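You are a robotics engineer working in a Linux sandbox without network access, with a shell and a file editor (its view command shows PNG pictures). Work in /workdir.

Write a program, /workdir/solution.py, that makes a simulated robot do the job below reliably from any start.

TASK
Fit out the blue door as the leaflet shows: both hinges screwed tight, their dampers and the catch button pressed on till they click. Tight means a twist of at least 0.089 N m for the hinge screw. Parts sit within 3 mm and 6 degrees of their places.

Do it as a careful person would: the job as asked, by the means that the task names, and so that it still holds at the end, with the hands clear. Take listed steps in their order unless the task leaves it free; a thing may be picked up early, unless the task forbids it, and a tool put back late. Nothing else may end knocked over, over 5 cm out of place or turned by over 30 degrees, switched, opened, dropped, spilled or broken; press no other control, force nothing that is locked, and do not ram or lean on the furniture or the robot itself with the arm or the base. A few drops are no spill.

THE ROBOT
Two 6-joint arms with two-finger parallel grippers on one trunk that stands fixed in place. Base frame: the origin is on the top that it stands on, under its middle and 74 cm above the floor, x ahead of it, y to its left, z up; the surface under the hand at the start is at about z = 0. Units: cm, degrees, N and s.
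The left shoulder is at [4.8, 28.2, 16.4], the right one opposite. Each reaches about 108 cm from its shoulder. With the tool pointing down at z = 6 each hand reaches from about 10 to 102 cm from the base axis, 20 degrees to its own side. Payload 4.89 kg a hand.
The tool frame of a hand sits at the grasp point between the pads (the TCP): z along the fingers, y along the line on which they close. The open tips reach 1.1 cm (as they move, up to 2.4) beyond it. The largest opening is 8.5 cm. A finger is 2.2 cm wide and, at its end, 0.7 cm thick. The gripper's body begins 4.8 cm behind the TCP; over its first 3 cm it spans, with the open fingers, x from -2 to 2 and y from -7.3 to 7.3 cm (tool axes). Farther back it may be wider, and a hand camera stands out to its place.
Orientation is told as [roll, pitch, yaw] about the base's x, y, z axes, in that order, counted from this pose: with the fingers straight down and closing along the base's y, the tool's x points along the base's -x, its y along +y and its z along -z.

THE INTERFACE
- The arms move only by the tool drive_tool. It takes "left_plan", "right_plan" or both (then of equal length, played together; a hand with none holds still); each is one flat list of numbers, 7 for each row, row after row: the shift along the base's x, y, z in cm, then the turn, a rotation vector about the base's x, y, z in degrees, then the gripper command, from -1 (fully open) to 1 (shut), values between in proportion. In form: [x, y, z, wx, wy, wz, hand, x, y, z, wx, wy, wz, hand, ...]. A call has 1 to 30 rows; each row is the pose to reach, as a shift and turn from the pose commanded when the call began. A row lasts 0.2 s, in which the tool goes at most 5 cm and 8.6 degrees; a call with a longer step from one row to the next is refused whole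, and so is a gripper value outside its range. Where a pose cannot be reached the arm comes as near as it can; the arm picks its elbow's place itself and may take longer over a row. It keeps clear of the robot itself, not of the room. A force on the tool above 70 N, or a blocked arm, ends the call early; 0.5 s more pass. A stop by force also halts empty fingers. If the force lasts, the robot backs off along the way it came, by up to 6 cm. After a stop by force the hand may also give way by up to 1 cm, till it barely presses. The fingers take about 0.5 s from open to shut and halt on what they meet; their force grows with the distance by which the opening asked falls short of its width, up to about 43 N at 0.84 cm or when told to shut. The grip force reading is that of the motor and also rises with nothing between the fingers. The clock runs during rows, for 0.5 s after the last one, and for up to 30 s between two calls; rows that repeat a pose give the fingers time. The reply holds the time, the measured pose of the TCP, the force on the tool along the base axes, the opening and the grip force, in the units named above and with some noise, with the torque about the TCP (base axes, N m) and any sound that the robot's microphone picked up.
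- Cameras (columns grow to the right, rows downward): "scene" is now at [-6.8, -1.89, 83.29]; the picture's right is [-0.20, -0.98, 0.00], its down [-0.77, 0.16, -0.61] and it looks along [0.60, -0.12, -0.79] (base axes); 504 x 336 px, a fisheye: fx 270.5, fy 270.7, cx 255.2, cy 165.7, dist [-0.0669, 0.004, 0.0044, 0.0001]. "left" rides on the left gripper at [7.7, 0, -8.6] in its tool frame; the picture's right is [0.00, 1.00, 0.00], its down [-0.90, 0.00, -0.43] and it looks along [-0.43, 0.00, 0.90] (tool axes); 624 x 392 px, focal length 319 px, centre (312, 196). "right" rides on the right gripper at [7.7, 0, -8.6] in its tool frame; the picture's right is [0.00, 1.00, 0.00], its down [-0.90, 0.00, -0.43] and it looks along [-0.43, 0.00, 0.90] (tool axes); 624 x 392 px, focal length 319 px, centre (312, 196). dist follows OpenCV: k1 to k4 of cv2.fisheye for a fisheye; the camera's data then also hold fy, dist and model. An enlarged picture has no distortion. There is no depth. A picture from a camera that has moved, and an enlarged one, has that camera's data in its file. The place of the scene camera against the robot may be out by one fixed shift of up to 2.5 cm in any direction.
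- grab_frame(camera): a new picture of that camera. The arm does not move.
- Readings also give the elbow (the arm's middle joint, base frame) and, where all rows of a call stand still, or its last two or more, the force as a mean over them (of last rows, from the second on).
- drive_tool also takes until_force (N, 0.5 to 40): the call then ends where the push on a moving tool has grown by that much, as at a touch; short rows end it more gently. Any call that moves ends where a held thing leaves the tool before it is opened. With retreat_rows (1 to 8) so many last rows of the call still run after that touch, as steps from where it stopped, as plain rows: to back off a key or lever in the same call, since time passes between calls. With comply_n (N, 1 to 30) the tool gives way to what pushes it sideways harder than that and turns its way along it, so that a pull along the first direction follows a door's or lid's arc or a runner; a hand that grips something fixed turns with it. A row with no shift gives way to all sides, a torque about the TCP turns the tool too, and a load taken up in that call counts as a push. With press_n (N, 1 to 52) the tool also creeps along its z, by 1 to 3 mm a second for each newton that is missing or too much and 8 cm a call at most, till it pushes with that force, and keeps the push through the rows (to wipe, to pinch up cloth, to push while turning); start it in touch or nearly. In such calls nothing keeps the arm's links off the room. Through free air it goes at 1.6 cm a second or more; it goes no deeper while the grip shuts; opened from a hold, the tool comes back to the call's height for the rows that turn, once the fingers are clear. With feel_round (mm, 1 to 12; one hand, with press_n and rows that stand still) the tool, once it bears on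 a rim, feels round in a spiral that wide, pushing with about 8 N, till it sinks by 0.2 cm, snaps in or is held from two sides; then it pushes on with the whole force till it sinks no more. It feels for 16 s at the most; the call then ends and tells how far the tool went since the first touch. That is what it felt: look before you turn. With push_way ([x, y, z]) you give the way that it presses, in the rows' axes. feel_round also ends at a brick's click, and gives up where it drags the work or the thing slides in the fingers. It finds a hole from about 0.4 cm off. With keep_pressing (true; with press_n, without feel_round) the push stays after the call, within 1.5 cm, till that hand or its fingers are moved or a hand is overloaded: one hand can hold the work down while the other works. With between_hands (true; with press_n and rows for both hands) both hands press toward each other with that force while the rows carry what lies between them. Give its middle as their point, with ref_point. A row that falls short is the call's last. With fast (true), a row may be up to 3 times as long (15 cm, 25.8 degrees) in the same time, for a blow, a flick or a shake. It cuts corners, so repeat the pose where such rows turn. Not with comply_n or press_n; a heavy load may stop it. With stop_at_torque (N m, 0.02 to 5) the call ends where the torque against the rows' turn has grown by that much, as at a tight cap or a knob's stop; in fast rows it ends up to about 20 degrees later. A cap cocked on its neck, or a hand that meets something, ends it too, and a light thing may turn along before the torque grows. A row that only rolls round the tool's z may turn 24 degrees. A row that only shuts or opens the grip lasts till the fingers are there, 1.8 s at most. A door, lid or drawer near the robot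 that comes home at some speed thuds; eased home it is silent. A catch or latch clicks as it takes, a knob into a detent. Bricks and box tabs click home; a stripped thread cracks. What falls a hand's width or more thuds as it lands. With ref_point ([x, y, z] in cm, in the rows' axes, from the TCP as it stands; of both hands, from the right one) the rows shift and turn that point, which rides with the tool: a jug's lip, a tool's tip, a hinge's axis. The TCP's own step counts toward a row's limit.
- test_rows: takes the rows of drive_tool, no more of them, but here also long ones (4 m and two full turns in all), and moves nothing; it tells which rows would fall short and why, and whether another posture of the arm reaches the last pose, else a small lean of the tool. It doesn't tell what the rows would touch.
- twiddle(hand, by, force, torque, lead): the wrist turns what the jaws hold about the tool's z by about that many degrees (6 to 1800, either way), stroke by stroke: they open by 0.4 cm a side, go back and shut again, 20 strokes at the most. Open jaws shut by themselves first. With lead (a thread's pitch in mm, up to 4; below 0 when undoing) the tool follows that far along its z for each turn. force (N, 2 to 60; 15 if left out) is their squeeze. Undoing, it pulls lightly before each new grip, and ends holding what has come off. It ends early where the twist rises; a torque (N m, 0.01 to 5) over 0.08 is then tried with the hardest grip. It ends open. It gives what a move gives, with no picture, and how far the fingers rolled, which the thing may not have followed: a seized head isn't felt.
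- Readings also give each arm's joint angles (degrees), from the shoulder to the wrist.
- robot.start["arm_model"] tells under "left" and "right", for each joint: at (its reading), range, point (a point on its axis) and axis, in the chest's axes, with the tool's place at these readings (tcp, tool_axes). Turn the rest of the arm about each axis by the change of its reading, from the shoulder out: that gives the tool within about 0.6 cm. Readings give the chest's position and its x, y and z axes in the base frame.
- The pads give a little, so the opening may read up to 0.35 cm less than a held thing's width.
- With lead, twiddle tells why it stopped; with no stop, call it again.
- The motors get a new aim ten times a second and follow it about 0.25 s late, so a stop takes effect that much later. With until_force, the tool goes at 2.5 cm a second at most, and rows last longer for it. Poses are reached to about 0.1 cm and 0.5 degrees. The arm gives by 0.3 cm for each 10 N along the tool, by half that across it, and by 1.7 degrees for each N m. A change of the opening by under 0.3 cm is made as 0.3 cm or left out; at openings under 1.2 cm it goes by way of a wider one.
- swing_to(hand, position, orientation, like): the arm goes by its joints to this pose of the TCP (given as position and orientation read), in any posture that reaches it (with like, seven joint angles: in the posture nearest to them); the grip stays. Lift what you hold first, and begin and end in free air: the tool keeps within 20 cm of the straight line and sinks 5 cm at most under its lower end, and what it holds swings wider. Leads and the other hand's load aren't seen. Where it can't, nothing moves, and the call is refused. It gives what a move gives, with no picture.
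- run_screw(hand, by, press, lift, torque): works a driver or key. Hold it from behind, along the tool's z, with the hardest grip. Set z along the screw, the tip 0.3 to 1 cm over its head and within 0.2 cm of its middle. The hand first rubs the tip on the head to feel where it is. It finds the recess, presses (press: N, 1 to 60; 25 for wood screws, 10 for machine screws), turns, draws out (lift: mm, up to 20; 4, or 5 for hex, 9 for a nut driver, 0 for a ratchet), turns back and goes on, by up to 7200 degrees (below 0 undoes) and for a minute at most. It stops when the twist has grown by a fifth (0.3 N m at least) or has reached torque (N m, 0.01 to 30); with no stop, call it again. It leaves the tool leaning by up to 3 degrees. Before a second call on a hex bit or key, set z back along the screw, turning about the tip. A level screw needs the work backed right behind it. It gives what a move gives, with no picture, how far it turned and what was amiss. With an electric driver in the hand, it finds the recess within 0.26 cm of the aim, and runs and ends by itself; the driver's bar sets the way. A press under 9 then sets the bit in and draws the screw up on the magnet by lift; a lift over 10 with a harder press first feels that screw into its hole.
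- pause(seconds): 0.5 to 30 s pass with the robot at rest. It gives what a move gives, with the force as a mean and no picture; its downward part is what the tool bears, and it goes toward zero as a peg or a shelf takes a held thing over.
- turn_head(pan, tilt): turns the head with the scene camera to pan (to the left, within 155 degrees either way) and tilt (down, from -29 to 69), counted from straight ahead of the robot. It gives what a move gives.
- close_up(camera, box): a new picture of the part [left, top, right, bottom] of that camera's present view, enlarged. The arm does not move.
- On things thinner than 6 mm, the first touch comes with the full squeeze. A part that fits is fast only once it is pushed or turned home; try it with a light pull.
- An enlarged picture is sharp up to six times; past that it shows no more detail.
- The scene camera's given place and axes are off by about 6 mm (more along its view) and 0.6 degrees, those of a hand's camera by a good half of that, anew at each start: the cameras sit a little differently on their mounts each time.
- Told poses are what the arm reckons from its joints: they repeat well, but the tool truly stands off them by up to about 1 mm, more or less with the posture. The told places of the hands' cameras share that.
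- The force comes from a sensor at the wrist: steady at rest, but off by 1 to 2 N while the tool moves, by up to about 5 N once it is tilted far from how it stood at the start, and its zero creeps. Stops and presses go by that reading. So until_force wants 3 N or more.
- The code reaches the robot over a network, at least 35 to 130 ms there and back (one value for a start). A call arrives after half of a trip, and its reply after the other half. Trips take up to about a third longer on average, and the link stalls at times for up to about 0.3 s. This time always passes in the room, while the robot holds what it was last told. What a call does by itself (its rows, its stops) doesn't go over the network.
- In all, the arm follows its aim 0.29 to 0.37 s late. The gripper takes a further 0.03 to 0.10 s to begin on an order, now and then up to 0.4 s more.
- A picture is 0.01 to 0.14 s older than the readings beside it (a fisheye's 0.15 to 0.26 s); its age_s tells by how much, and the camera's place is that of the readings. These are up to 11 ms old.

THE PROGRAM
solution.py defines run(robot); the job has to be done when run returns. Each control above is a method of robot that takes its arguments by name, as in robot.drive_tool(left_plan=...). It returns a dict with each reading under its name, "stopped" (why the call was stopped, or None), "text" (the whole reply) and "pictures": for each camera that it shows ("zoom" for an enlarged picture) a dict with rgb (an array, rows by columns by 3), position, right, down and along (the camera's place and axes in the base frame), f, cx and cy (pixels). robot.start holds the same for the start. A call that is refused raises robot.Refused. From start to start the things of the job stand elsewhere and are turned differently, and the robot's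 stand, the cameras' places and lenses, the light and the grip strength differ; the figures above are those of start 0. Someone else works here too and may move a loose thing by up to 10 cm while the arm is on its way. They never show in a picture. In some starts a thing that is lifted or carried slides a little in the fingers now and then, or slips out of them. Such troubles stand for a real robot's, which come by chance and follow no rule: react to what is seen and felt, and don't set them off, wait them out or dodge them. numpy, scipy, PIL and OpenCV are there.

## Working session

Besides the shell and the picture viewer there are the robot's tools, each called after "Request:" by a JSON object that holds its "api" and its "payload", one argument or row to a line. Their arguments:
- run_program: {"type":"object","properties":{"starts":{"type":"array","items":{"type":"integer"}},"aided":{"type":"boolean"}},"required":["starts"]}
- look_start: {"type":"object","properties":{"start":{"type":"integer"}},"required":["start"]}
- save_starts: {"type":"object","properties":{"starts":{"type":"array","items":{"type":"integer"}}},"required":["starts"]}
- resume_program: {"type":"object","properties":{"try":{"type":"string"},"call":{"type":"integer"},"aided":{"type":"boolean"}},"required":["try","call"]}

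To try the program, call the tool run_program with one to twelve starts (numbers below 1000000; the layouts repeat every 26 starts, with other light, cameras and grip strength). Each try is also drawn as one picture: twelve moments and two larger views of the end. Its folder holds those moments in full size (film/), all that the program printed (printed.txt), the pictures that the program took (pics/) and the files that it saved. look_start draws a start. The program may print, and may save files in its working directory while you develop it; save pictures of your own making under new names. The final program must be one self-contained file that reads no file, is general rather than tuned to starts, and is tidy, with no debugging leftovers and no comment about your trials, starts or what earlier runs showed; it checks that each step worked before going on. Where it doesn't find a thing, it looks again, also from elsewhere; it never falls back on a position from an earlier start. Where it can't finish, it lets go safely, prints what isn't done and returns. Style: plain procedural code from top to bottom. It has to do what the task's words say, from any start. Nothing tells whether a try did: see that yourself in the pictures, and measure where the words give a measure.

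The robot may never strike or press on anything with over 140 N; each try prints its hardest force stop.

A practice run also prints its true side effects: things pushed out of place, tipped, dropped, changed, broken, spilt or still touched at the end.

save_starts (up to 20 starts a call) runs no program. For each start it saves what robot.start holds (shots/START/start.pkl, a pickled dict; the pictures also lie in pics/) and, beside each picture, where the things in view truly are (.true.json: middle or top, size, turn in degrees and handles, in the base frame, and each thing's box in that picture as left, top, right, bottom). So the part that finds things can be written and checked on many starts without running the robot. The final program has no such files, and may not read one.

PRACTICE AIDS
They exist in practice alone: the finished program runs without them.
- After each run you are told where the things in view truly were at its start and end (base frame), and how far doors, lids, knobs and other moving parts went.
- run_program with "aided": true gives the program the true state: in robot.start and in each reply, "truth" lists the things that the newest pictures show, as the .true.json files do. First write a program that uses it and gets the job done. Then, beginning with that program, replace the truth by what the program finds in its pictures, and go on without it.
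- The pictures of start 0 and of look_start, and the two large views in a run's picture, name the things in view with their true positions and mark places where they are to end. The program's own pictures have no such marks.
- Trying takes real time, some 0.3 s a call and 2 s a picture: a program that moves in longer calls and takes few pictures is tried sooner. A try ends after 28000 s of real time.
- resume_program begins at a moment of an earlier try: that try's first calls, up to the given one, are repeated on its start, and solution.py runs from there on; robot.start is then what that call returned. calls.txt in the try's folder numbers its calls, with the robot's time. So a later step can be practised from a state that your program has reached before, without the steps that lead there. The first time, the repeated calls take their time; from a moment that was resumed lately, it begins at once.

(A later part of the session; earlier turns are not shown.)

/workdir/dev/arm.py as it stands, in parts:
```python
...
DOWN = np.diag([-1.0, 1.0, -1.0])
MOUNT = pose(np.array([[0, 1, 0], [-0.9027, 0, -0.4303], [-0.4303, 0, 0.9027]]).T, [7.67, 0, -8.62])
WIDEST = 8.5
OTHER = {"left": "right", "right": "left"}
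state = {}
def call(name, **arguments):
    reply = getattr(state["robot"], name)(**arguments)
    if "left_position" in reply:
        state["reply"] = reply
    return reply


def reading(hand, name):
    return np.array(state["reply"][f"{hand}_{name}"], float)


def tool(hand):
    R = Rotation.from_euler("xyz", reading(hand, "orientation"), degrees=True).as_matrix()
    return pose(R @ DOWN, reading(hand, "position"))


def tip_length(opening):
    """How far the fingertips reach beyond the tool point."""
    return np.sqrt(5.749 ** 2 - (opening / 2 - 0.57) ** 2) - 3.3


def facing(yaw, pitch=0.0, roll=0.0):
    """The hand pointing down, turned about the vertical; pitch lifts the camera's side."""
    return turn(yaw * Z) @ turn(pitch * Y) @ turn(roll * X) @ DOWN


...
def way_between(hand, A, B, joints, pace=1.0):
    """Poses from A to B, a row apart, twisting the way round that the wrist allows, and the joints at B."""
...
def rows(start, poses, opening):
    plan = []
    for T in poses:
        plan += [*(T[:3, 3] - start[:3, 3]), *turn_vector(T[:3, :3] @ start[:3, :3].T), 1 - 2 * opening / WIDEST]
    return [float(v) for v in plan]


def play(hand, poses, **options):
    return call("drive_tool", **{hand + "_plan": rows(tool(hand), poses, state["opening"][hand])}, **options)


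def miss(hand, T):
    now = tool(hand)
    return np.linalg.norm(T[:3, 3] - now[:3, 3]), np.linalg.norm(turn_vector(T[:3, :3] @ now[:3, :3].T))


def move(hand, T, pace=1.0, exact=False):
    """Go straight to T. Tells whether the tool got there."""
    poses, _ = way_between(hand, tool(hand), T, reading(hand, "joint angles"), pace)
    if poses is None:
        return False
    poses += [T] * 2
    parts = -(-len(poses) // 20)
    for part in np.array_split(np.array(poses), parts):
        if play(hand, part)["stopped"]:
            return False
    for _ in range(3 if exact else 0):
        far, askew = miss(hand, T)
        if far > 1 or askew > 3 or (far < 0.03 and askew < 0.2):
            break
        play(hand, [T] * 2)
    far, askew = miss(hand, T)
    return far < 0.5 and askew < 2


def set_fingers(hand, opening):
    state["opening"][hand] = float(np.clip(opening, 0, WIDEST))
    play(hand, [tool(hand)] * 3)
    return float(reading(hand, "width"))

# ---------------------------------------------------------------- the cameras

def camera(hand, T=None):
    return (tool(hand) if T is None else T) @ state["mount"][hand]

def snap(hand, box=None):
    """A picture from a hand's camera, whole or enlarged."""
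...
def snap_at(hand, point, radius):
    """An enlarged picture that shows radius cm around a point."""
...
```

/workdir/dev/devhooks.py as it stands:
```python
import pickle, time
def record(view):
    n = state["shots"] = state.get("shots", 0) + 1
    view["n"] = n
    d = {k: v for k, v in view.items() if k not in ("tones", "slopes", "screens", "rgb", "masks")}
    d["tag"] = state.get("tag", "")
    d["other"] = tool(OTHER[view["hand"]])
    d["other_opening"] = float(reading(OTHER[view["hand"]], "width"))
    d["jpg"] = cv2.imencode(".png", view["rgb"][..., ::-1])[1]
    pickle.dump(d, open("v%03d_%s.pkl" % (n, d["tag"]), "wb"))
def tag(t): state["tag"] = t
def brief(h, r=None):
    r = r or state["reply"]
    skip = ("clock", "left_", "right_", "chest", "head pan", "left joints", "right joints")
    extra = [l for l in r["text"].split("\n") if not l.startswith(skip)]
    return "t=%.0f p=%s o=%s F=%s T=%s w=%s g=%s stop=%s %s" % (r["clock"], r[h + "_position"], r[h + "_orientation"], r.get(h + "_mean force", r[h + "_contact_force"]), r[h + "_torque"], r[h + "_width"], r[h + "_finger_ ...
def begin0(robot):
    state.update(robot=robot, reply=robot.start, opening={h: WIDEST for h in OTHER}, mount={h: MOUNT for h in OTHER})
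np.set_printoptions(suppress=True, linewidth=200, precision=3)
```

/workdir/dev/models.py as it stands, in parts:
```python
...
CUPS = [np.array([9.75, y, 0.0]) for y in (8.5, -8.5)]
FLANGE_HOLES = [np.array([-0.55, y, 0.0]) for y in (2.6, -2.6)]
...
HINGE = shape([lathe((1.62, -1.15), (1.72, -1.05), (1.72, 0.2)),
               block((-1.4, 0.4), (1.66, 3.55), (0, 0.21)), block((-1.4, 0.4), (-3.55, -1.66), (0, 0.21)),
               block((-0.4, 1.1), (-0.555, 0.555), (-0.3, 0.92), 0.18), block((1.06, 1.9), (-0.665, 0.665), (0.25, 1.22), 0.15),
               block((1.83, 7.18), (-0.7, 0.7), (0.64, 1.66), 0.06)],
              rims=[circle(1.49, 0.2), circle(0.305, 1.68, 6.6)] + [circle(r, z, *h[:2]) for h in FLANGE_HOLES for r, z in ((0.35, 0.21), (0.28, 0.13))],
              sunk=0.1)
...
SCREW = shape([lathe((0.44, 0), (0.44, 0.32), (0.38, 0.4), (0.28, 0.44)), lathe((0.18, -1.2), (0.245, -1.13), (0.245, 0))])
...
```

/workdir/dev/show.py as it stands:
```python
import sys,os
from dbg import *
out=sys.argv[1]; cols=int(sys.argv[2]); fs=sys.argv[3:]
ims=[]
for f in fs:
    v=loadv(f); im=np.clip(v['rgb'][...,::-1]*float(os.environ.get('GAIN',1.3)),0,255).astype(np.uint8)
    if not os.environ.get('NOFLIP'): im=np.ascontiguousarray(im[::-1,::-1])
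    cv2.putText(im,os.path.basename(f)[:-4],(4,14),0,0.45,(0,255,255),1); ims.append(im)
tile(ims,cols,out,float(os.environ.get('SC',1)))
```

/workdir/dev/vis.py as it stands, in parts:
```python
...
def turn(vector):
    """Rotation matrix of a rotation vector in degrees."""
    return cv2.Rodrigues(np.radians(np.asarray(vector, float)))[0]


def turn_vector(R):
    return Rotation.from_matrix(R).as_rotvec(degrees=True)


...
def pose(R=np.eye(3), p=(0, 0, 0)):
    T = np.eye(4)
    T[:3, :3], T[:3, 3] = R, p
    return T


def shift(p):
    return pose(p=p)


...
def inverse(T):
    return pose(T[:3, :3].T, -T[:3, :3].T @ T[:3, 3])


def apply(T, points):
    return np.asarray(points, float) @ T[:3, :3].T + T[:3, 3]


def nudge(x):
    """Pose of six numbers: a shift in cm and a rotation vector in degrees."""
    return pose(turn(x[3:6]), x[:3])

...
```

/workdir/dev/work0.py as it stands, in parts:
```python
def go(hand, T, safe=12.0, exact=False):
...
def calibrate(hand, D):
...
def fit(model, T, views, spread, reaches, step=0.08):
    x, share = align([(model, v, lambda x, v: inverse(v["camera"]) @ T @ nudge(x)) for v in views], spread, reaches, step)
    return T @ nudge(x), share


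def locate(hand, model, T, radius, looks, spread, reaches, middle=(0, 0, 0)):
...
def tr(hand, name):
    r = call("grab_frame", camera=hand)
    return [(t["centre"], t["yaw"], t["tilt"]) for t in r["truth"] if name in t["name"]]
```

```bash
cd /workdir/dev; cat > e7.py <<'EOF'
def run(robot):
    begin0(robot)
    D=pose(turn(0*Z),[36.5,-6.8,1.8])
    for h in OTHER:
        T=tool(h); T[2,3]=37; move(h,T)
    move('left',pose(facing(0),[36,32,37])); move('right',pose(facing(0),[44,-38,33]))
    Dr=calibrate('right',D); move('right',pose(facing(0),[40,-42,30]))
    Dl=calibrate('left',D)
    print('Dr',Dr.tolist(),'\nDl',Dl.tolist())
    h='left'; tag('hinge')
    H=pose(turn(168*Z)@turn(18*Y),[28,17,1.9])@shift([-2.72,0,-.25])
    H,sh=locate(h,HINGE,H,5,[(168-360+20,10),(-100,-10),(100,-10)],(1,1,1,10,10,10),[1,.7,.5,.3,.2,.12,.08,.05],(2.5,0,0)); print(H,sh)
    G=pose(DOWN,[3.0,0,0.6+tip_length(1.4)])
    set_fingers(h,3.0)
    print(go(h,H@G@shift([0,0,-4])), move(h,H@G,exact=True), brief(h))
    set_fingers(h,0); print(brief(h))
    held=inverse(tool(h))@H
    move(h,shift([0,0,5])@tool(h)); print(brief(h))
    tag('held'); v=snap(h)
    H2,sh=fit(HINGE,tool(h)@held,[v],(.1,.1,.1,2,2,2),[.3,.2,.12,.08,.05]); print(inverse(tool(h)@held)@H2,sh)
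    held=inverse(tool(h))@H2
    goal=Dl@shift(CUPS[1])
    print(go(h,shift([0,0,1.5])@goal@inverse(held),exact=True)); 
    v=snap(h)
    H2,sh=fit(HINGE,tool(h)@held,[v],(.1,.1,.1,2,2,2),[.3,.2,.12,.08,.05]); print(inverse(tool(h)@held)@H2,sh)
    held=inverse(tool(h))@H2
    for z in (1.3,1.1,.9,.7,.4,.2,0,-.1):
        r=play(h,[shift([0,0,z])@goal@inverse(held)]*3,until_force=8); print(z,brief(h))
        if r['stopped']: break
    snap(h)
    set_fingers(h,3); print(brief(h))
    move(h,shift([0,0,5])@tool(h))
    tag('placed')
    H3,sh=locate(h,HINGE,goal,5,[(0,10),(80,-10),(-80,-10)],(.3,.3,.3,4,4,4),[.5,.3,.2,.12,.08,.05],(2.5,0,0)); print(inverse(goal)@H3,sh)
    print(tr(h,'hinge'))
    move(h,pose(facing(0),[36,32,30]))
EOF
cat vis.py models.py arm.py devhooks.py work0.py e7.py > ../solution.py
```

```text
(no output)
```

Request:
{"api": "run_program", "payload": {
  "starts": [1],
  "aided": true
}}

```text
start 1: the program ran to its end; ended at 177 s after 98 calls; force stops 0; side effects: none; picture: runs/013_start1/film.png
truly, at the start (base frame, cm): top-box door middle [36.5, -6.8, 0.9], turned -90.0 degrees; concealed hinge middle [21.4, 30.2, 1.7], turned 41.0 degrees; concealed hinge middle [28.0, 17.0, 1.9], turned 78.0 degrees; hinge screw middle [43.7, -24.2, 1.2], turned 156.0 degrees; hinge screw middle [45.0, -32.8, 1.8], turned -90.0 degrees; hinge screw middle [52.8, -19.7, 0.3], turned -6.0 degrees; hinge screw middle [42.7, -40.3, 1.2], turned -105.0 degrees; soft-close damper middle [40.8, 24.3, 1.9], turned -73.0 degrees; soft-close damper middle [39.5, 16.9, 1.9], turned 111.0 degrees; catch button middle [42.2, -30.4, 1.9], turned -177.0 degrees; screw parts board middle [36.0, -34.5, 1.0], turned -90.0 degrees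; stubby screwdriver middle [30.0, -36.0, 2.6], turned -90.0 degrees; hinge leaflet middle [62.7, 30.4, 13.3], turned -89.0 degrees; hinge parts board middle [33.9, 25.4, 1.1], turned -93.0 degrees
truly, at the end (base frame, cm): top-box door middle [36.5, -6.8, 0.9], turned -90.0 degrees; concealed hinge middle [21.4, 30.5, 1.7], turned 42.0 degrees; concealed hinge middle [49.0, -15.4, 2.1], turned -90.0 degrees; hinge screw middle [43.7, -24.2, 1.2], turned 156.0 degrees; hinge screw middle [45.0, -32.8, 1.8], turned -90.0 degrees; hinge screw middle [52.8, -19.7, 0.3], turned -6.0 degrees; hinge screw middle [42.7, -40.3, 1.2], turned -105.0 degrees; soft-close damper middle [40.8, 24.4, 1.9], turned -73.0 degrees; soft-close damper middle [39.4, 17.0, 1.9], turned 111.0 degrees; catch button middle [42.2, -30.4, 1.9], turned -177.0 degrees; hinge parts board middle [33.8, 25.6, 1.1], turned -94.0 degrees; stubby screwdriver middle [30.0, -36.0, 2.6], turned -90.0 degrees; screw parts board middle [36.0, -34.5, 1.0], turned -90.0 degrees; hinge leaflet middle [62.7, 30.4, 13.3], turned -89.0 degrees
13, -6.659472075301426e-05, 36.49805395457622], [-0.0031699283075552094, 0.9999949693439509, 0.00011331952890290902, -6.8182618127928585], [6.695360137701444e-05, -0.00011310785881448304, 0.9999999913619138, 1.8794270474427661], [0.0, 0.0, 0.0, 1.0]]
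[[-0.928 -0.201 -0.313 30.566]
 [ 0.19  -0.979  0.067 16.436]
 [-0.32   0.003  0.947  2.496]
 [ 0.     0.     0.     1.   ]] 0.317291106440565
True True t=131 p=[26.87, 17.2, 4.37] o=[0.1, 18.6, 168.4] F=[0.0, -2.0, -0.4] T=[0.01, 0.01, 0.04] w=2.96 g=0.1 stop=None []
t=133 p=[26.82, 17.3, 4.39] o=[0.6, 18.8, 168.5] F=[0.54, -1.05, -0.18] T=[0.09, 0.1, 0.06] w=1.48 g=46.1 stop=None []
t=134 p=[26.83, 17.26, 9.42] o=[0.6, 18.9, 168.5] F=[0.69, -0.23, -1.85] T=[0.05, 0.06, 0.03] w=1.48 g=45.9 stop=None []
[[ 1.    -0.001  0.002  0.149]
 [ 0.001  1.    -0.003 -0.077]
 [-0.002  0.003  1.     0.119]
 [ 0.     0.     0.     1.   ]] 0.29460949181853985
True
[[ 1.     0.002  0.009 -0.01 ]
 [-0.002  1.    -0.001  0.007]
 [-0.009  0.001  1.     0.068]
 [ 0.     0.     0.     1.   ]] 0.33195017413481187
1.3 t=149 p=[49.07, -15.33, 6.06] o=[0.0, -0.8, -0.2] F=[-0.11, 0.14, -0.74] T=[0.0, -0.06, 0.0] w=1.48 g=46.1 stop=None []
1.1 t=150 p=[49.13, -15.42, 5.85] o=[0.3, -0.2, -0.2] F=[-0.01, 0.08, -0.5] T=[-0.02, 0.0, 0.01] w=1.48 g=45.4 stop=None []
0.9 t=152 p=[49.11, -15.31, 5.73] o=[0.4, -0.6, 0.2] F=[0.22, 0.05, -0.43] T=[0.0, 0.03, 0.01] w=1.48 g=46.3 stop=None []
0.7 t=153 p=[49.08, -15.45, 5.37] o=[0.0, -0.3, -0.2] F=[0.06, 0.15, -0.71] T=[0.01, -0.01, 0.0] w=1.48 g=45.8 stop=None []
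0.4 t=154 p=[49.12, -15.31, 5.2] o=[0.0, -0.3, -0.2] F=[-0.05, 0.12, -0.75] T=[-0.01, -0.01, 0.0] w=1.48 g=45.9 stop=None []
0.2 t=155 p=[49.01, -15.34, 4.97] o=[0.2, -0.8, 0.3] F=[0.11, 0.07, -0.56] T=[0.02, -0.01, 0.01] w=1.48 g=45.3 stop=None []
0 t=157 p=[49.16, -15.4, 4.85] o=[0.3, 0.0, -0.2] F=[-0.01, 0.66, 2.11] T=[-0.08, 0.13, -0.02] w=1.48 g=46.1 stop=None []
-0.1 t=158 p=[49.14, -15.37, 4.85] o=[0.0, -0.3, 0.0] F=[0.43, -1.32, 6.32] T=[-0.04, 0.24, 0.06] w=1.48 g=46.0 stop=None []
t=160 p=[49.14, -15.36, 4.84] o=[0.0, -0.2, 0.0] F=[0.03, 0.01, 0.45] T=[0.02, 0.0, 0.01] w=3.0 g=0.1 stop=None []
[[ 1.    -0.001 -0.003 -0.001]
 [ 0.001  1.     0.002 -0.007]
 [ 0.003 -0.002  1.     0.011]
 [ 0.     0.     0.     1.   ]] 0.26191898998873153
[([21.4, 30.5, 1.7], 42.0, 27), ([49.0, -15.4, 2.1], -90.0, 0), ([43.7, -24.2, 1.2], 156.0, 79), ([45.0, -32.8, 1.8], -90.0, 0), ([52.8, -19.7, 0.3], -6.0, 79), ([42.7, -40.3, 1.2], -105.0, 79)]
```

```bash
cd /workdir/dev; head -c 1500 ../runs/013_start1/printed.txt; python3 show.py /tmp/a.png 3 ../runs/013_start1/v*_{hinge,held,placed}.pkl; tail -60 ../runs/013_start1/calls.txt | cut -c1-150 | tail -32
```

```text
cal right [-0.001 -0.022 -0.009 -0.002 -0.003 -0.209  0.209  0.207  0.003 -0.085  0.396 -0.093] 0.5008729371346318
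cal left [-0.002 -0.018  0.079 -0.006 -0.004 -0.182 -0.08   0.175 -0.128  0.354 -0.087  0.153] 0.521330825096657
Dr [[0.9999933390021286, 0.003649558588820555, -5.170571328882874e-05, 36.4989258352223], [-0.003649556510105106, 0.9999933395368183, 4.0240291689331456e-05, -6.82163809771869], [5.1852228206980146e-05, -4.005132072629181e-05, 0.999999997853619, 1.7907236639789443], [0.0, 0.0, 0.0, 1.0]] 
Dl [[0.9999949735232374, 0.0031699358673236613, -6.659472075301426e-05, 36.49805395457622], [-0.0031699283075552094, 0.9999949693439509, 0.00011331952890290902, -6.8182618127928585], [6.695360137701444e-05, -0.00011310785881448304, 0.9999999913619138, 1.8794270474427661], [0.0, 0.0, 0.0, 1.0]]
[[-0.928 -0.201 -0.313 30.566]
 [ 0.19  -0.979  0.067 16.436]
 [-0.32   0.003  0.947  2.496]
 [ 0.     0.     0.     1.   ]] 0.317291106440565
True True t=131 p=[26.87, 17.2, 4.37] o=[0.1, 18.6, 168.4] F=[0.0, -2.0, -0.4] T=[0.01, 0.01, 0.04] w=2.96 g=0.1 stop=None []
t=133 p=[26.82, 17.3, 4.39] o=[0.6, 18.8, 168.5] F=[0.54, -1.05, -0.18] T=[0.09, 0.1, 0.06] w=1.48 g=46.1 stop=None []
t=134 p=[26.83, 17.26, 9.42] o=[0.6, 18.9, 168.5] F=[0.69, -0.23, -1.85] T=[0.05, 0.06, 0.03] w=1.48 g=45.9 stop=None []
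[[ 1.    -0.001  0.002  0.149]
 [ 0.001  1.    -0.003 -0.077]
 [-0.002  0.003  1.     0.119]
 [ 0.     0.     0.     1.   ]] 0.29460949181853985
True
[[ 1.     0.002  0.009 -0.0167 131.4 s drive_tool
68 132.8 s drive_tool
69 134.3 s drive_tool
70 134.4 s grab_frame
71 135.7 s drive_tool
72 139.4 s drive_tool
73 142.9 s drive_tool
74 144.3 s drive_tool
75 145.4 s drive_tool
76 146.5 s drive_tool
77 147.6 s drive_tool
78 147.7 s grab_frame
79 149.0 s drive_tool
80 150.3 s drive_tool
81 151.6 s drive_tool
82 152.9 s drive_tool
83 154.2 s drive_tool
84 155.4 s drive_tool
85 156.7 s drive_tool
86 158.0 s drive_tool
87 158.1 s grab_frame
88 160.0 s drive_tool
89 161.5 s drive_tool
90 163.0 s drive_tool
91 163.0 s close_up
92 166.5 s drive_tool
93 166.6 s close_up
94 169.9 s drive_tool
95 173.0 s drive_tool
96 173.0 s close_up
97 173.3 s grab_frame
98 177.2 s drive_tool
```

View /tmp/a.png

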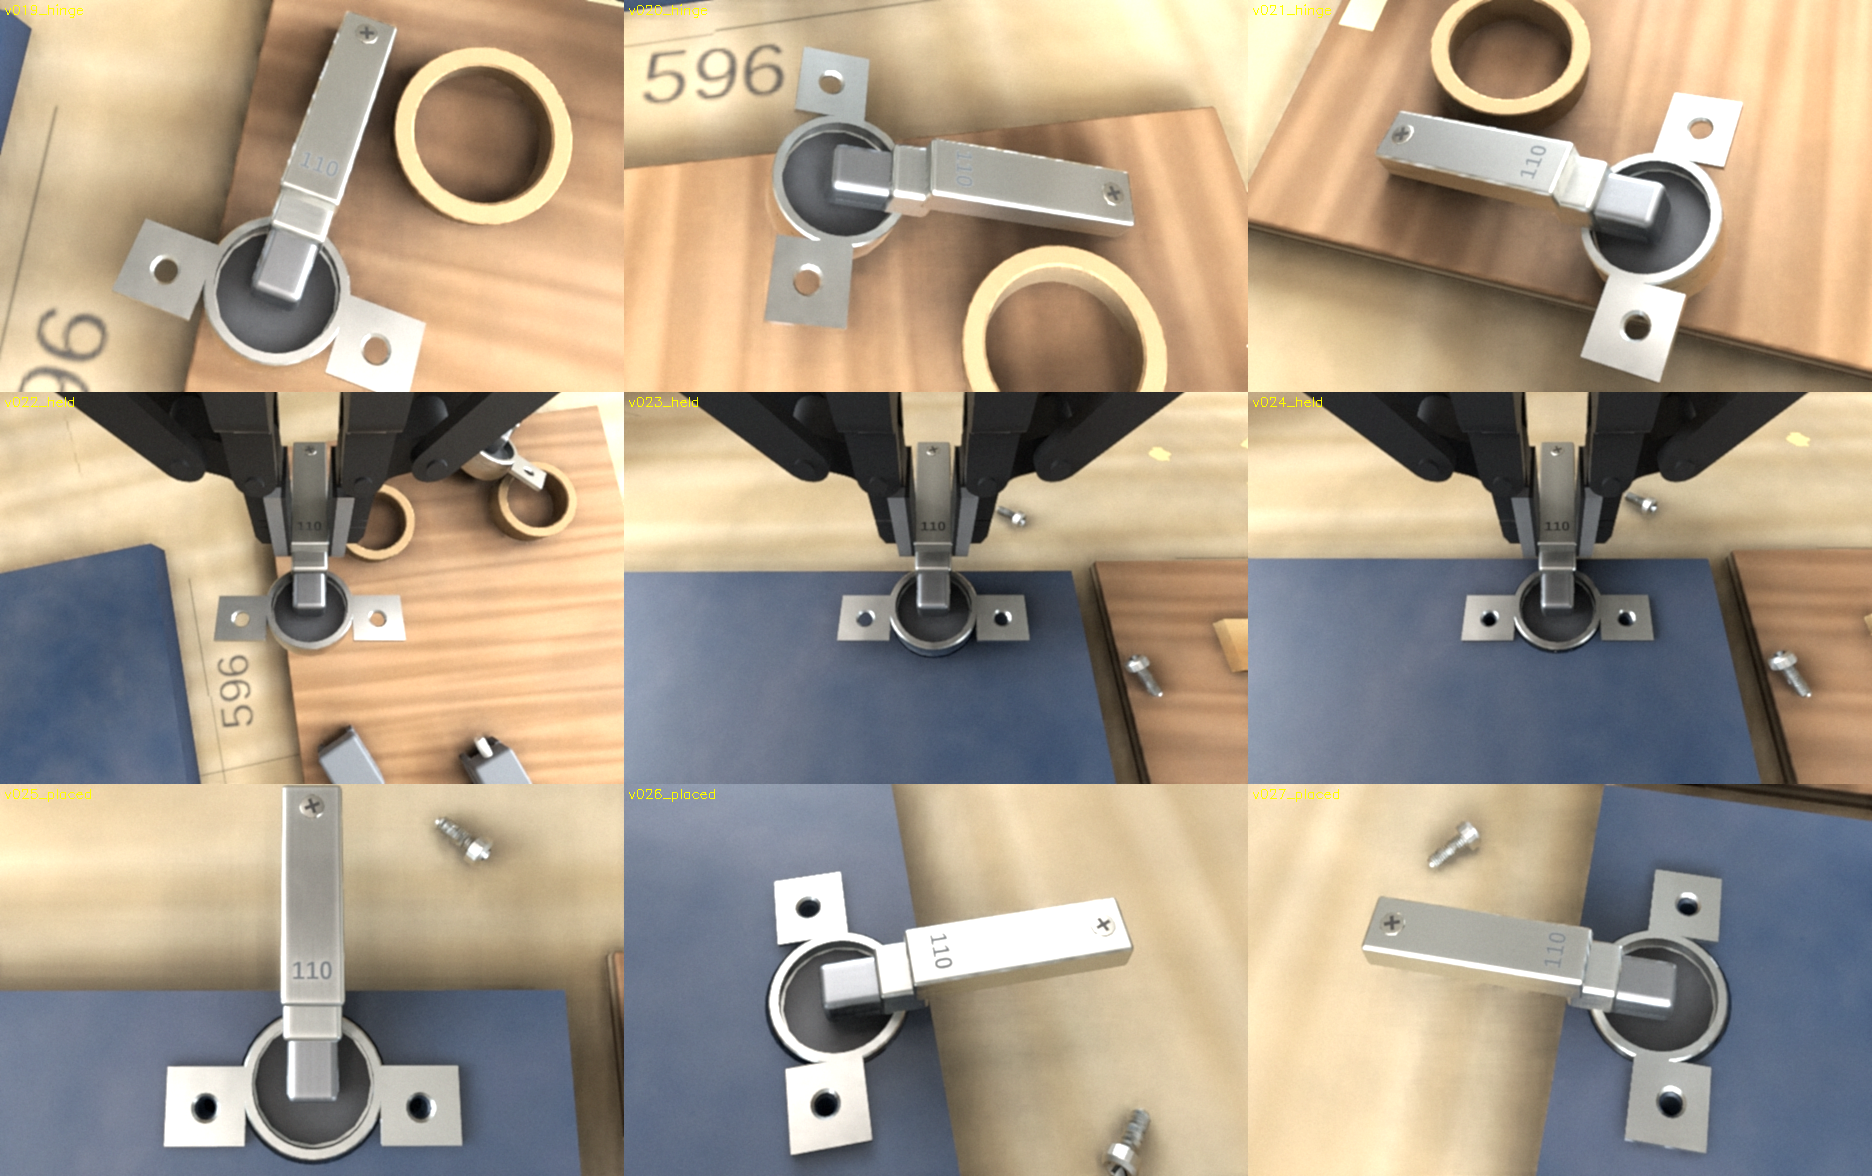

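```bash
cd /workdir/dev; cat > e8.py <<'EOF'
def run(robot):
    begin0(robot); state['robot']=robot
    h='right'
    def step(d,n=2,**o):
        A=tool(h)
        call('drive_tool',right_plan=[*map(float,d),-1.0]*n,**o)
        B=tool(h); 
        return B
    C=tool(h); print(list(robot.start.keys()))
    def seq(name,ds,n=2,**o):
        nonlocal C
        print(name)
        for d in ds:
            B=step(d,n,**o); C=pose(turn(d[3:])@C[:3,:3],C[:3,3]+d[:3])
            print('  ',d,'err',(B[:3,3]-C[:3,3]).round(2),turn_vector(B[:3,:3]@C[:3,:3].T).round(1),state['reply']['clock'])
    seq('zero',[[0]*6]*4)
    seq('z',[[0,0,-.2,0,0,0]]*6)
    seq('x',[[.05,0,0,0,0,0]]*5+[[-.05,0,0,0,0,0]]*3)
    seq('long z',[[0,0,-.2,0,0,0]]*4,8)
    seq('until',[[0,0,-.2,0,0,0]]*4,2,until_force=8)
    seq('zero',[[0]*6]*3)
    print(state['reply']['text'])
EOF
cat vis.py models.py arm.py devhooks.py work0.py e8.py > ../solution.py
```

```text
(no output)
```

Request:
{"api": "resume_program", "payload": {
  "try": "013_start1",
  "call": 98,
  "aided": true
}}

```text
start 1: the program ran to its end; ended at 214 s after 29 calls; force stops 0; side effects: none; picture: runs/014_start1/film.png
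truly, at the start (base frame, cm): top-box door middle [36.5, -6.8, 0.9], turned -90.0 degrees; concealed hinge middle [21.4, 30.2, 1.7], turned 41.0 degrees; concealed hinge middle [28.0, 17.0, 1.9], turned 78.0 degrees; hinge screw middle [43.7, -24.2, 1.2], turned 156.0 degrees; hinge screw middle [45.0, -32.8, 1.8], turned -90.0 degrees; hinge screw middle [52.8, -19.7, 0.3], turned -6.0 degrees; hinge screw middle [42.7, -40.3, 1.2], turned -105.0 degrees; soft-close damper middle [40.8, 24.3, 1.9], turned -73.0 degrees; soft-close damper middle [39.5, 16.9, 1.9], turned 111.0 degrees; catch button middle [42.2, -30.4, 1.9], turned -177.0 degrees; screw parts board middle [36.0, -34.5, 1.0], turned -90.0 degrees; stubby screwdriver middle [30.0, -36.0, 2.6], turned -90.0 degrees; hinge leaflet middle [62.7, 30.4, 13.3], turned -89.0 degrees; hinge parts board middle [33.9, 25.4, 1.1], turned -93.0 degrees
truly, at the end (base frame, cm): top-box door middle [36.5, -6.8, 0.9], turned -90.0 degrees; concealed hinge middle [21.4, 30.5, 1.7], turned 42.0 degrees; concealed hinge middle [49.0, -15.4, 2.1], turned -90.0 degrees; hinge screw middle [43.7, -24.2, 1.2], turned 156.0 degrees; hinge screw middle [45.0, -32.8, 1.8], turned -90.0 degrees; hinge screw middle [52.8, -19.7, 0.3], turned -6.0 degrees; hinge screw middle [42.7, -40.3, 1.2], turned -105.0 degrees; soft-close damper middle [40.8, 24.4, 1.9], turned -73.0 degrees; soft-close damper middle [39.4, 17.0, 1.9], turned 111.0 degrees; catch button middle [42.2, -30.4, 1.9], turned -177.0 degrees; stubby screwdriver middle [30.0, -36.0, 2.6], turned -90.0 degrees; screw parts board middle [36.0, -34.5, 1.0], turned -90.0 degrees; hinge parts board middle [33.8, 25.6, 1.1], turned -94.0 degrees; hinge leaflet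 middle [62.7, 30.4, 13.3], turned -89.0 degrees
0, 0, 0] err [ 0.   -0.01 -0.04] [0. 0. 0.] 182.6
   [0, 0, -0.2, 0, 0, 0] err [-0.01  0.01 -0.04] [0. 0. 0.] 183.7
   [0, 0, -0.2, 0, 0, 0] err [ 0.01 -0.01 -0.03] [0. 0. 0.] 184.8
   [0, 0, -0.2, 0, 0, 0] err [ 0.    0.   -0.02] [0. 0. 0.] 185.9
   [0, 0, -0.2, 0, 0, 0] err [ 0.    0.01 -0.02] [0. 0. 0.] 187.0
   [0, 0, -0.2, 0, 0, 0] err [ 0.    0.01 -0.03] [0. 0. 0.] 188.1
x
   [0.05, 0, 0, 0, 0, 0] err [-0.05  0.01 -0.02] [0. 0. 0.] 189.1
   [0.05, 0, 0, 0, 0, 0] err [ 0.01  0.04 -0.03] [0. 0. 0.] 190.2
   [0.05, 0, 0, 0, 0, 0] err [-0.01 -0.05 -0.02] [0. 0. 0.] 191.3
   [0.05, 0, 0, 0, 0, 0] err [ 0.04 -0.01 -0.05] [0. 0. 0.] 192.4
   [0.05, 0, 0, 0, 0, 0] err [-0.02 -0.01 -0.05] [0. 0. 0.] 193.5
   [-0.05, 0, 0, 0, 0, 0] err [ 0.03 -0.01 -0.05] [0. 0. 0.] 194.6
   [-0.05, 0, 0, 0, 0, 0] err [ 0.08 -0.01 -0.05] [0. 0. 0.] 195.7
   [-0.05, 0, 0, 0, 0, 0] err [ 0.05 -0.03 -0.04] [0. 0. 0.] 196.7
long z
   [0, 0, -0.2, 0, 0, 0] err [ 0.01 -0.03 -0.03] [0. 0. 0.] 199.0
   [0, 0, -0.2, 0, 0, 0] err [ 0.02 -0.06 -0.04] [0. 0. 0.] 201.3
   [0, 0, -0.2, 0, 0, 0] err [ 0.02 -0.05 -0.03] [0. 0. 0.] 203.6
   [0, 0, -0.2, 0, 0, 0] err [ 0.02 -0.05 -0.01] [0. 0. 0.] 205.9
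until
   [0, 0, -0.2, 0, 0, 0] err [ 0.04 -0.04 -0.02] [0. 0. 0.] 207.0
   [0, 0, -0.2, 0, 0, 0] err [ 0.04 -0.02 -0.04] [0. 0. 0.] 208.1
   [0, 0, -0.2, 0, 0, 0] err [ 0.04 -0.02 -0.05] [0. 0. 0.] 209.2
   [0, 0, -0.2, 0, 0, 0] err [ 0.02 -0.02 -0.05] [0. 0. 0.] 210.2
zero
   [0, 0, 0, 0, 0, 0] err [ 0.02 -0.02 -0.04] [0. 0. 0.] 211.3
   [0, 0, 0, 0, 0, 0] err [ 0.02 -0.02 -0.04] [0. 0. 0.] 212.4
   [0, 0, 0, 0, 0, 0] err [ 0.02 -0.02 -0.04] [0. 0. 0.] 213.5
clock: 213.5
left_position: [35.95, 31.95, 29.96]
left_orientation: [-0.1, 0.0, -0.1]
left_contact_force: [0.2, -0.5, -0.3]
left_mean force: [0.22, -0.23, -0.29]
left_torque: [0.07, -0.01, 0.01]
left_width: 3.0
left_finger_force: 0.0
left_joint angles: [-6.6, -28.9, 0.0, 118.1, 89.1, 89.9, -6.8]
left_elbow: [-14.28, 38.91, 53.6]
right_position: [40.07, -42.02, 27.21]
right_orientation: [-0.1, -0.1, 0.1]
right_contact_force: [0.4, 0.8, 0.1]
right_mean force: [0.37, 0.74, -0.2]
right_torque: [-0.13, 0.09, 0.01]
right_width: 8.51
right_finger_force: 0.0
right_joint angles: [-23.2, -24.7, 0.0, 120.0, 95.4, 90.1, -23.3]
right_elbow: [-9.99, -34.39, 54.99]
right joints allow a turn about the tool's z of: [190.0, -150.0]
chest position: [-0.0, 0.02, 16.4]
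chest axes: [[1.0, 0.0, 0.0], [0.0, 1.0, 0.0], [0.0, 0.0, 1.0]]
head pan, tilt: [22.8, 68.8]
```

```bash
cd /workdir/dev; python3 - <<'EOF'
s=open('arm.py').read()
a=s.index('def play(hand'); b=s.index('def miss(hand')
s=s[:a]+'''def play(hand, poses, **options):
    """Drive through the poses. Rows count from the pose last commanded, which a stop or a push leaves unknown."""
    reply = call("drive_tool", **{hand + "_plan": rows(state["aim"][hand], poses, state["opening"][hand])}, **options)
    state["aim"][hand] = tool(hand) if reply["stopped"] or "press_n" in options else poses[-1]
    return reply


'''+s[b:]
a=s.index('def move(hand'); b=s.index('# ---------------------------------------------------------------- the cameras')
s=s[:a]+'''def move(hand, T, pace=1.0, exact=False):
    """Go straight to T. Tells whether the tool got there."""
    poses, _ = way_between(hand, state["aim"][hand], T, reading(hand, "joint angles"), pace)
    if poses is None:
        return False
    poses += [T] * 2
    parts = -(-len(poses) // 20)
    for part in np.array_split(np.array(poses), parts):
        if play(hand, part)["stopped"]:
            return False
    for _ in range(2):
        far, askew = miss(hand, T)
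        if far < (0.07 if exact else 0.15) and askew < 0.6:
            break
        state["aim"][hand] = tool(hand)
        if far > 1.5 or askew > 4:
            return False
        play(hand, [T] * 2)
    far, askew = miss(hand, T)
    return far < 0.3 and askew < 1.5


def set_fingers(hand, opening):
    state["opening"][hand] = float(np.clip(opening, 0, WIDEST))
    play(hand, [state["aim"][hand]] * 3)
    return float(reading(hand, "width"))

'''+s[b:]
open('arm.py','w').write(s)
s=open('devhooks.py').read()
s=s.replace('mount={h: MOUNT for h in OTHER})','mount={h: MOUNT for h in OTHER})\n    state["aim"]={h:tool(h) for h in OTHER}; state["opening"]={h:(float(reading(h,"width")) if reading(h,"finger_force")<5 else 0.0) for h in OTHER}')
s=s.replace('skip = ("clock",','skip = ("right joints", "clock",')
open('devhooks.py','w').write(s)
EOF
cat > s1.py <<'EOF'
def begin1(robot):
    begin0(robot)
    state['mount']={'right':MOUNT@nudge(np.array([0.209,0.207,0.003,-0.085,0.396,-0.093])),'left':MOUNT@nudge(np.array([-0.08,0.175,-0.128,0.354,-0.087,0.153]))}
    return {'right':pose(turn(-0.209*Z),[36.499,-6.822,1.791]),'left':pose(turn(-0.182*Z),[36.498,-6.818,1.879])}
def say(h,*a): print(*a,brief(h))
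EOF
cat > e9.py <<'EOF'
def run(robot):
    D=begin1(robot)['right']; h='right'; tag('screw')
    S=shift([45,-32.8,2.15])
    S,sh=locate(h,SCREW,S,1.2,[(0,-20),(80,-25),(-80,-25)],(.3,.3,.3,4,4,.01),[.3,.2,.12,.08,.05]); print(S,sh)
    set_fingers(h,2.0)
    G=pose(facing(0),S[:3,3]+[0,0,0.08+tip_length(.88)])
    print(go(h,shift([0,0,3])@G),move(h,G,exact=True)); say(h)
    set_fingers(h,0); say(h)
    held=inverse(tool(h))@S
    move(h,shift([0,0,3])@G); tag('held'); v=snap_at(h,apply(tool(h)@held,[0,0,-.4]),1.5)
    S2,sh=fit(SCREW,tool(h)@held,[v],(.05,.05,.05,2,2,.01),[.2,.12,.08,.05]); print(inverse(tool(h)@held)@S2,sh)
    held=inverse(tool(h))@S2; print(held)
    hole=D@shift(CUPS[1]+FLANGE_HOLES[1])
    A=pose(facing(90),hole[:3,3]); A[:3,3]-=A[:3,:3]@held[:3,3]
    print(go(h,shift([0,0,1.7])@A,exact=True)); snap_at(h,hole[:3,3],1.5)
    for z in (1.5,1.3,1.2,1.1,1.0,.9,.8,.7):
        r=play(h,[shift([0,0,z])@A]*3,until_force=6); say(h,z,(inverse(hole)@tool(h)@held)[:3,3])
        if r['stopped']: break
    snap_at(h,hole[:3,3],1.5)
EOF
cat vis.py models.py arm.py devhooks.py work0.py s1.py e9.py > ../solution.py
```

```text
(no output)
```

Request:
{"api": "resume_program", "payload": {
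  "try": "013_start1",
  "call": 98,
  "aided": true
}}

```text
start 1: the program crashed; ended at 177 s after 1 calls; force stops 0; side effects: none; picture: runs/015_start1/film.png
truly, at the start (base frame, cm): top-box door middle [36.5, -6.8, 0.9], turned -90.0 degrees; concealed hinge middle [21.4, 30.2, 1.7], turned 41.0 degrees; concealed hinge middle [28.0, 17.0, 1.9], turned 78.0 degrees; hinge screw middle [43.7, -24.2, 1.2], turned 156.0 degrees; hinge screw middle [45.0, -32.8, 1.8], turned -90.0 degrees; hinge screw middle [52.8, -19.7, 0.3], turned -6.0 degrees; hinge screw middle [42.7, -40.3, 1.2], turned -105.0 degrees; soft-close damper middle [40.8, 24.3, 1.9], turned -73.0 degrees; soft-close damper middle [39.5, 16.9, 1.9], turned 111.0 degrees; catch button middle [42.2, -30.4, 1.9], turned -177.0 degrees; screw parts board middle [36.0, -34.5, 1.0], turned -90.0 degrees; stubby screwdriver middle [30.0, -36.0, 2.6], turned -90.0 degrees; hinge leaflet middle [62.7, 30.4, 13.3], turned -89.0 degrees; hinge parts board middle [33.9, 25.4, 1.1], turned -93.0 degrees
truly, at the end (base frame, cm): top-box door middle [36.5, -6.8, 0.9], turned -90.0 degrees; concealed hinge middle [21.4, 30.5, 1.7], turned 42.0 degrees; concealed hinge middle [49.0, -15.4, 2.1], turned -90.0 degrees; hinge screw middle [43.7, -24.2, 1.2], turned 156.0 degrees; hinge screw middle [45.0, -32.8, 1.8], turned -90.0 degrees; hinge screw middle [52.8, -19.7, 0.3], turned -6.0 degrees; hinge screw middle [42.7, -40.3, 1.2], turned -105.0 degrees; soft-close damper middle [40.8, 24.4, 1.9], turned -73.0 degrees; soft-close damper middle [39.4, 17.0, 1.9], turned 111.0 degrees; catch button middle [42.2, -30.4, 1.9], turned -177.0 degrees; hinge parts board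 middle [33.8, 25.6, 1.1], turned -94.0 degrees; stubby screwdriver middle [30.0, -36.0, 2.6], turned -90.0 degrees; screw parts board middle [36.0, -34.5, 1.0], turned -90.0 degrees; hinge leaflet middle [62.7, 30.4, 13.3], turned -89.0 degrees
Traceback (most recent call last):
  File "solution.py", line 505, in run
    S,sh=locate(h,SCREW,S,1.2,[(0,-20),(80,-25),(-80,-25)],(.3,.3,.3,4,4,.01),[.3,.2,.12,.08,.05]); print(S,sh)
         ~~~~~~^^^^^^^^^^^^^^^^^^^^^^^^^^^^^^^^^^^^^^^^^^^^^^^^^^^^^^^^^^^^^^^^^^^^^^^^^^^^^^^^^^^
  File "solution.py", line 485, in locate
    if go(hand, viewpoint(hand, P, facing(yaw, pitch), 20, 12), safe=9):
       ~~^^^^^^^^^^^^^^^^^^^^^^^^^^^^^^^^^^^^^^^^^^^^^^^^^^^^^^^^^^^^^^
  File "solution.py", line 453, in go
    return move(hand, T, exact=exact)
  File "solution.py", line 372, in move
    if play(hand, part)["stopped"]:
       ~~~~^^^^^^^^^^^^
  File "solution.py", line 354, in play
    reply = call("drive_tool", **{hand + "_plan": rows(state["aim"][hand], poses, state["opening"][hand])}, **options)
  File "solution.py", line 265, in call
    reply = getattr(state["robot"], name)(**arguments)
Refused: -1.0023529411764707 is not a number from -1 to 1
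```

```bash
cd /workdir/dev; sed -i 's/(float(reading(h,"width")) if/(min(8.5,float(reading(h,"width"))) if/' devhooks.py; cat vis.py models.py arm.py devhooks.py work0.py s1.py e9.py > ../solution.py
```

```text
(no output)
```

Request:
{"api": "resume_program", "payload": {
  "try": "013_start1",
  "call": 98,
  "aided": true
}}

```text
start 1: the program crashed; ended at 179 s after 1 calls; force stops 0; side effects: none; picture: runs/016_start1/film.png
truly, at the start (base frame, cm): top-box door middle [36.5, -6.8, 0.9], turned -90.0 degrees; concealed hinge middle [21.4, 30.2, 1.7], turned 41.0 degrees; concealed hinge middle [28.0, 17.0, 1.9], turned 78.0 degrees; hinge screw middle [43.7, -24.2, 1.2], turned 156.0 degrees; hinge screw middle [45.0, -32.8, 1.8], turned -90.0 degrees; hinge screw middle [52.8, -19.7, 0.3], turned -6.0 degrees; hinge screw middle [42.7, -40.3, 1.2], turned -105.0 degrees; soft-close damper middle [40.8, 24.3, 1.9], turned -73.0 degrees; soft-close damper middle [39.5, 16.9, 1.9], turned 111.0 degrees; catch button middle [42.2, -30.4, 1.9], turned -177.0 degrees; screw parts board middle [36.0, -34.5, 1.0], turned -90.0 degrees; stubby screwdriver middle [30.0, -36.0, 2.6], turned -90.0 degrees; hinge leaflet middle [62.7, 30.4, 13.3], turned -89.0 degrees; hinge parts board middle [33.9, 25.4, 1.1], turned -93.0 degrees
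truly, at the end (base frame, cm): top-box door middle [36.5, -6.8, 0.9], turned -90.0 degrees; concealed hinge middle [21.4, 30.5, 1.7], turned 42.0 degrees; concealed hinge middle [49.0, -15.4, 2.1], turned -90.0 degrees; hinge screw middle [43.7, -24.2, 1.2], turned 156.0 degrees; hinge screw middle [45.0, -32.8, 1.8], turned -90.0 degrees; hinge screw middle [52.8, -19.7, 0.3], turned -6.0 degrees; hinge screw middle [42.7, -40.3, 1.2], turned -105.0 degrees; soft-close damper middle [40.8, 24.4, 1.9], turned -73.0 degrees; soft-close damper middle [39.4, 17.0, 1.9], turned 111.0 degrees; catch button middle [42.2, -30.4, 1.9], turned -177.0 degrees; screw parts board middle [36.0, -34.5, 1.0], turned -90.0 degrees; stubby screwdriver middle [30.0, -36.0, 2.6], turned -90.0 degrees; hinge parts board middle [33.8, 25.6, 1.1], turned -94.0 degrees; hinge leaflet middle [62.7, 30.4, 13.3], turned -89.0 degrees
Traceback (most recent call last):
  File "solution.py", line 505, in run
    S,sh=locate(h,SCREW,S,1.2,[(0,-20),(80,-25),(-80,-25)],(.3,.3,.3,4,4,.01),[.3,.2,.12,.08,.05]); print(S,sh)
         ~~~~~~^^^^^^^^^^^^^^^^^^^^^^^^^^^^^^^^^^^^^^^^^^^^^^^^^^^^^^^^^^^^^^^^^^^^^^^^^^^^^^^^^^^
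  File "solution.py", line 486, in locate
    views.append(snap_at(hand, P, radius))
                 ~~~~~~~^^^^^^^^^^^^^^^^^
  File "solution.py", line 412, in snap_at
    lens = state["robot"].start["pictures"][hand]
           ~~~~~~~~~~~~~~~~~~~~~~~~~~~~~~~~^^^^^^
KeyError: 'right'
```

```bash
cd /workdir/dev; head -c 600 ../runs/014_start1/printed.txt; sed -i 's/lens = state\["robot"\].start\["pictures"\]\[hand\]/lens = state["lens"][hand]/' arm.py; cat >> devhooks.py <<'EOF'
_b=begin0
def begin0(robot):
    _b(robot)
    state["lens"]={h:(robot.start["pictures"].get(h) or robot.grab_frame(camera=h)["pictures"][h]) for h in OTHER}
EOF
cat vis.py models.py arm.py devhooks.py work0.py s1.py e9.py > ../solution.py
```

```text
['stopped', 'text', 'clock', 'left_position', 'left_orientation', 'left_contact_force', 'left_mean force', 'left_torque', 'left_width', 'left_finger_force', 'left_joint angles', 'left_elbow', 'right_position', 'right_orientation', 'right_contact_force', 'right_mean force', 'right_torque', 'right_width', 'right_finger_force', 'right_joint angles', 'right_elbow', "left joints allow a turn about the tool's z of", 'chest position', 'chest axes', 'head pan, tilt', 'truth', 'pictures', 'arm_model']
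zero
   [0, 0, 0, 0, 0, 0] err [0. 0. 0.] [0. 0. 0.] 178.3
   [0, 0, 0, 0, 0, 0] err [0. 0. 0.] [0. 0.
```

Request:
{"api": "resume_program", "payload": {
  "try": "013_start1",
  "call": 98,
  "aided": true
}}

```text
start 1: the program ran to its end; ended at 219 s after 29 calls; force stops 0; side effects: topbox screw1 is still touched; picture: runs/017_start1/film.png
truly, at the start (base frame, cm): top-box door middle [36.5, -6.8, 0.9], turned -90.0 degrees; concealed hinge middle [21.4, 30.2, 1.7], turned 41.0 degrees; concealed hinge middle [28.0, 17.0, 1.9], turned 78.0 degrees; hinge screw middle [43.7, -24.2, 1.2], turned 156.0 degrees; hinge screw middle [45.0, -32.8, 1.8], turned -90.0 degrees; hinge screw middle [52.8, -19.7, 0.3], turned -6.0 degrees; hinge screw middle [42.7, -40.3, 1.2], turned -105.0 degrees; soft-close damper middle [40.8, 24.3, 1.9], turned -73.0 degrees; soft-close damper middle [39.5, 16.9, 1.9], turned 111.0 degrees; catch button middle [42.2, -30.4, 1.9], turned -177.0 degrees; screw parts board middle [36.0, -34.5, 1.0], turned -90.0 degrees; stubby screwdriver middle [30.0, -36.0, 2.6], turned -90.0 degrees; hinge leaflet middle [62.7, 30.4, 13.3], turned -89.0 degrees; hinge parts board middle [33.9, 25.4, 1.1], turned -93.0 degrees
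truly, at the end (base frame, cm): top-box door middle [36.5, -6.8, 0.9], turned -90.0 degrees; concealed hinge middle [21.4, 30.5, 1.7], turned 42.0 degrees; concealed hinge middle [49.0, -15.4, 2.1], turned -90.0 degrees; hinge screw middle [43.7, -24.2, 1.2], turned 156.0 degrees; hinge screw middle [45.7, -18.0, 2.6], turned 0.0 degrees; hinge screw middle [52.8, -19.7, 0.3], turned -6.0 degrees; soft-close damper middle [40.8, 24.4, 1.9], turned -73.0 degrees; soft-close damper middle [39.4, 17.0, 1.9], turned 111.0 degrees; screw parts board middle [36.0, -34.5, 1.0], turned -90.0 degrees; stubby screwdriver middle [30.0, -36.0, 2.6], turned -90.0 degrees; hinge parts board middle [33.8, 25.6, 1.1], turned -94.0 degrees; hinge leaflet middle [62.7, 30.4, 13.3], turned -89.0 degrees
[[  1.      0.     -0.009  45.005]
 [  0.      1.      0.016 -32.785]
 [  0.009  -0.016   1.      2.166]
 [  0.      0.      0.      1.   ]] 0.4647900168517285
True True
t=199 p=[45.01, -32.82, 4.7] o=[0.2, 0.1, -0.2] F=[0.73, -0.01, -0.01] T=[-0.1, 0.06, 0.03] w=2.05 g=0.1 stop=None []
t=201 p=[45.01, -32.82, 4.7] o=[0.2, 0.1, -0.2] F=[0.35, -0.13, 0.3] T=[-0.04, 0.11, 0.03] w=0.84 g=45.8 stop=None []
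[[ 1.     0.     0.027  0.023]
 [ 0.     1.    -0.031 -0.002]
 [-0.027  0.031  0.999  0.021]
 [ 0.     0.     0.     1.   ]] 0.5500709959529154
[[-1.     0.003 -0.016 -0.023]
 [ 0.003  1.    -0.011  0.024]
 [ 0.016 -0.011 -1.     2.513]
 [ 0.     0.     0.     1.   ]]
True
1.5 [-0.017  0.011  1.466] t=210 p=[45.67, -17.98, 5.77] o=[0.1, -0.3, 90.0] F=[-0.32, -0.23, 0.13] T=[0.08, -0.06, 0.0] w=0.84 g=45.7 stop=None []
1.3 [-0.047  0.011  1.256] t=212 p=[45.64, -17.98, 5.56] o=[0.1, -0.3, 90.0] F=[-0.75, -0.42, 0.41] T=[0.03, 0.01, 0.01] w=0.84 g=45.8 stop=None []
1.2 [-0.047  0.011  1.256] t=213 p=[45.64, -17.98, 5.56] o=[0.1, -0.3, 90.0] F=[-1.27, -0.58, 2.77] T=[0.0, 0.01, 0.01] w=0.84 g=45.9 stop=None []
1.1 [-0.047  0.011  1.256] t=214 p=[45.64, -17.98, 5.56] o=[0.1, -0.3, 90.0] F=[-1.18, -0.57, 3.27] T=[-0.02, 0.1, 0.01] w=0.84 g=45.8 stop=None []
1.0 [-0.047  0.011  1.256] t=215 p=[45.64, -17.98, 5.56] o=[0.1, -0.3, 90.0] F=[-1.9, -0.73, 5.97] T=[-0.02, 0.09, 0.01] w=0.84 g=46.4 stop=None []
0.9 [-0.047  0.011  1.256] t=217 p=[45.64, -17.98, 5.56] o=[0.1, -0.3, 90.0] F=[-2.72, -0.99, 8.66] T=[-0.02, 0.12, 0.01] w=0.84 g=45.8 stop=None []
0.8 [-0.047  0.011  1.256] t=218 p=[45.64, -17.98, 5.56] o=[0.1, -0.3, 90.0] F=[-3.47, -1.17, 11.4] T=[0.03, 0.1, 0.0] w=0.84 g=45.7 stop=None []
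0.7 [-0.047  0.011  1.256] t=219 p=[45.64, -17.98, 5.56] o=[0.1, -0.3, 90.0] F=[-4.2, -1.43, 14.06] T=[-0.03, 0.17, 0.0] w=0.84 g=46.0 stop=None []
```

```bash
cd /workdir/dev; cat > e10.py <<'EOF'
def run(robot):
    D=begin1(robot)['right']; h='right'; tag('tw')
    hole=D@shift(CUPS[1]+FLANGE_HOLES[1])
    call('drive_tool',right_plan=[0,0,.3,0,0,0,1]*3); say(h)
    snap_at(h,hole[:3,3]+[0,0,.7],1.5)
    for by in (90,360,720):
        r=call('twiddle',hand=h,by=by,force=15,lead=0.8); say(h,by); print(tr(h,'hinge screw')[:2])
        snap_at(h,hole[:3,3]+[0,0,.7],1.5)
EOF
cat vis.py models.py arm.py devhooks.py work0.py s1.py e10.py > ../solution.py
```

```text
(no output)
```

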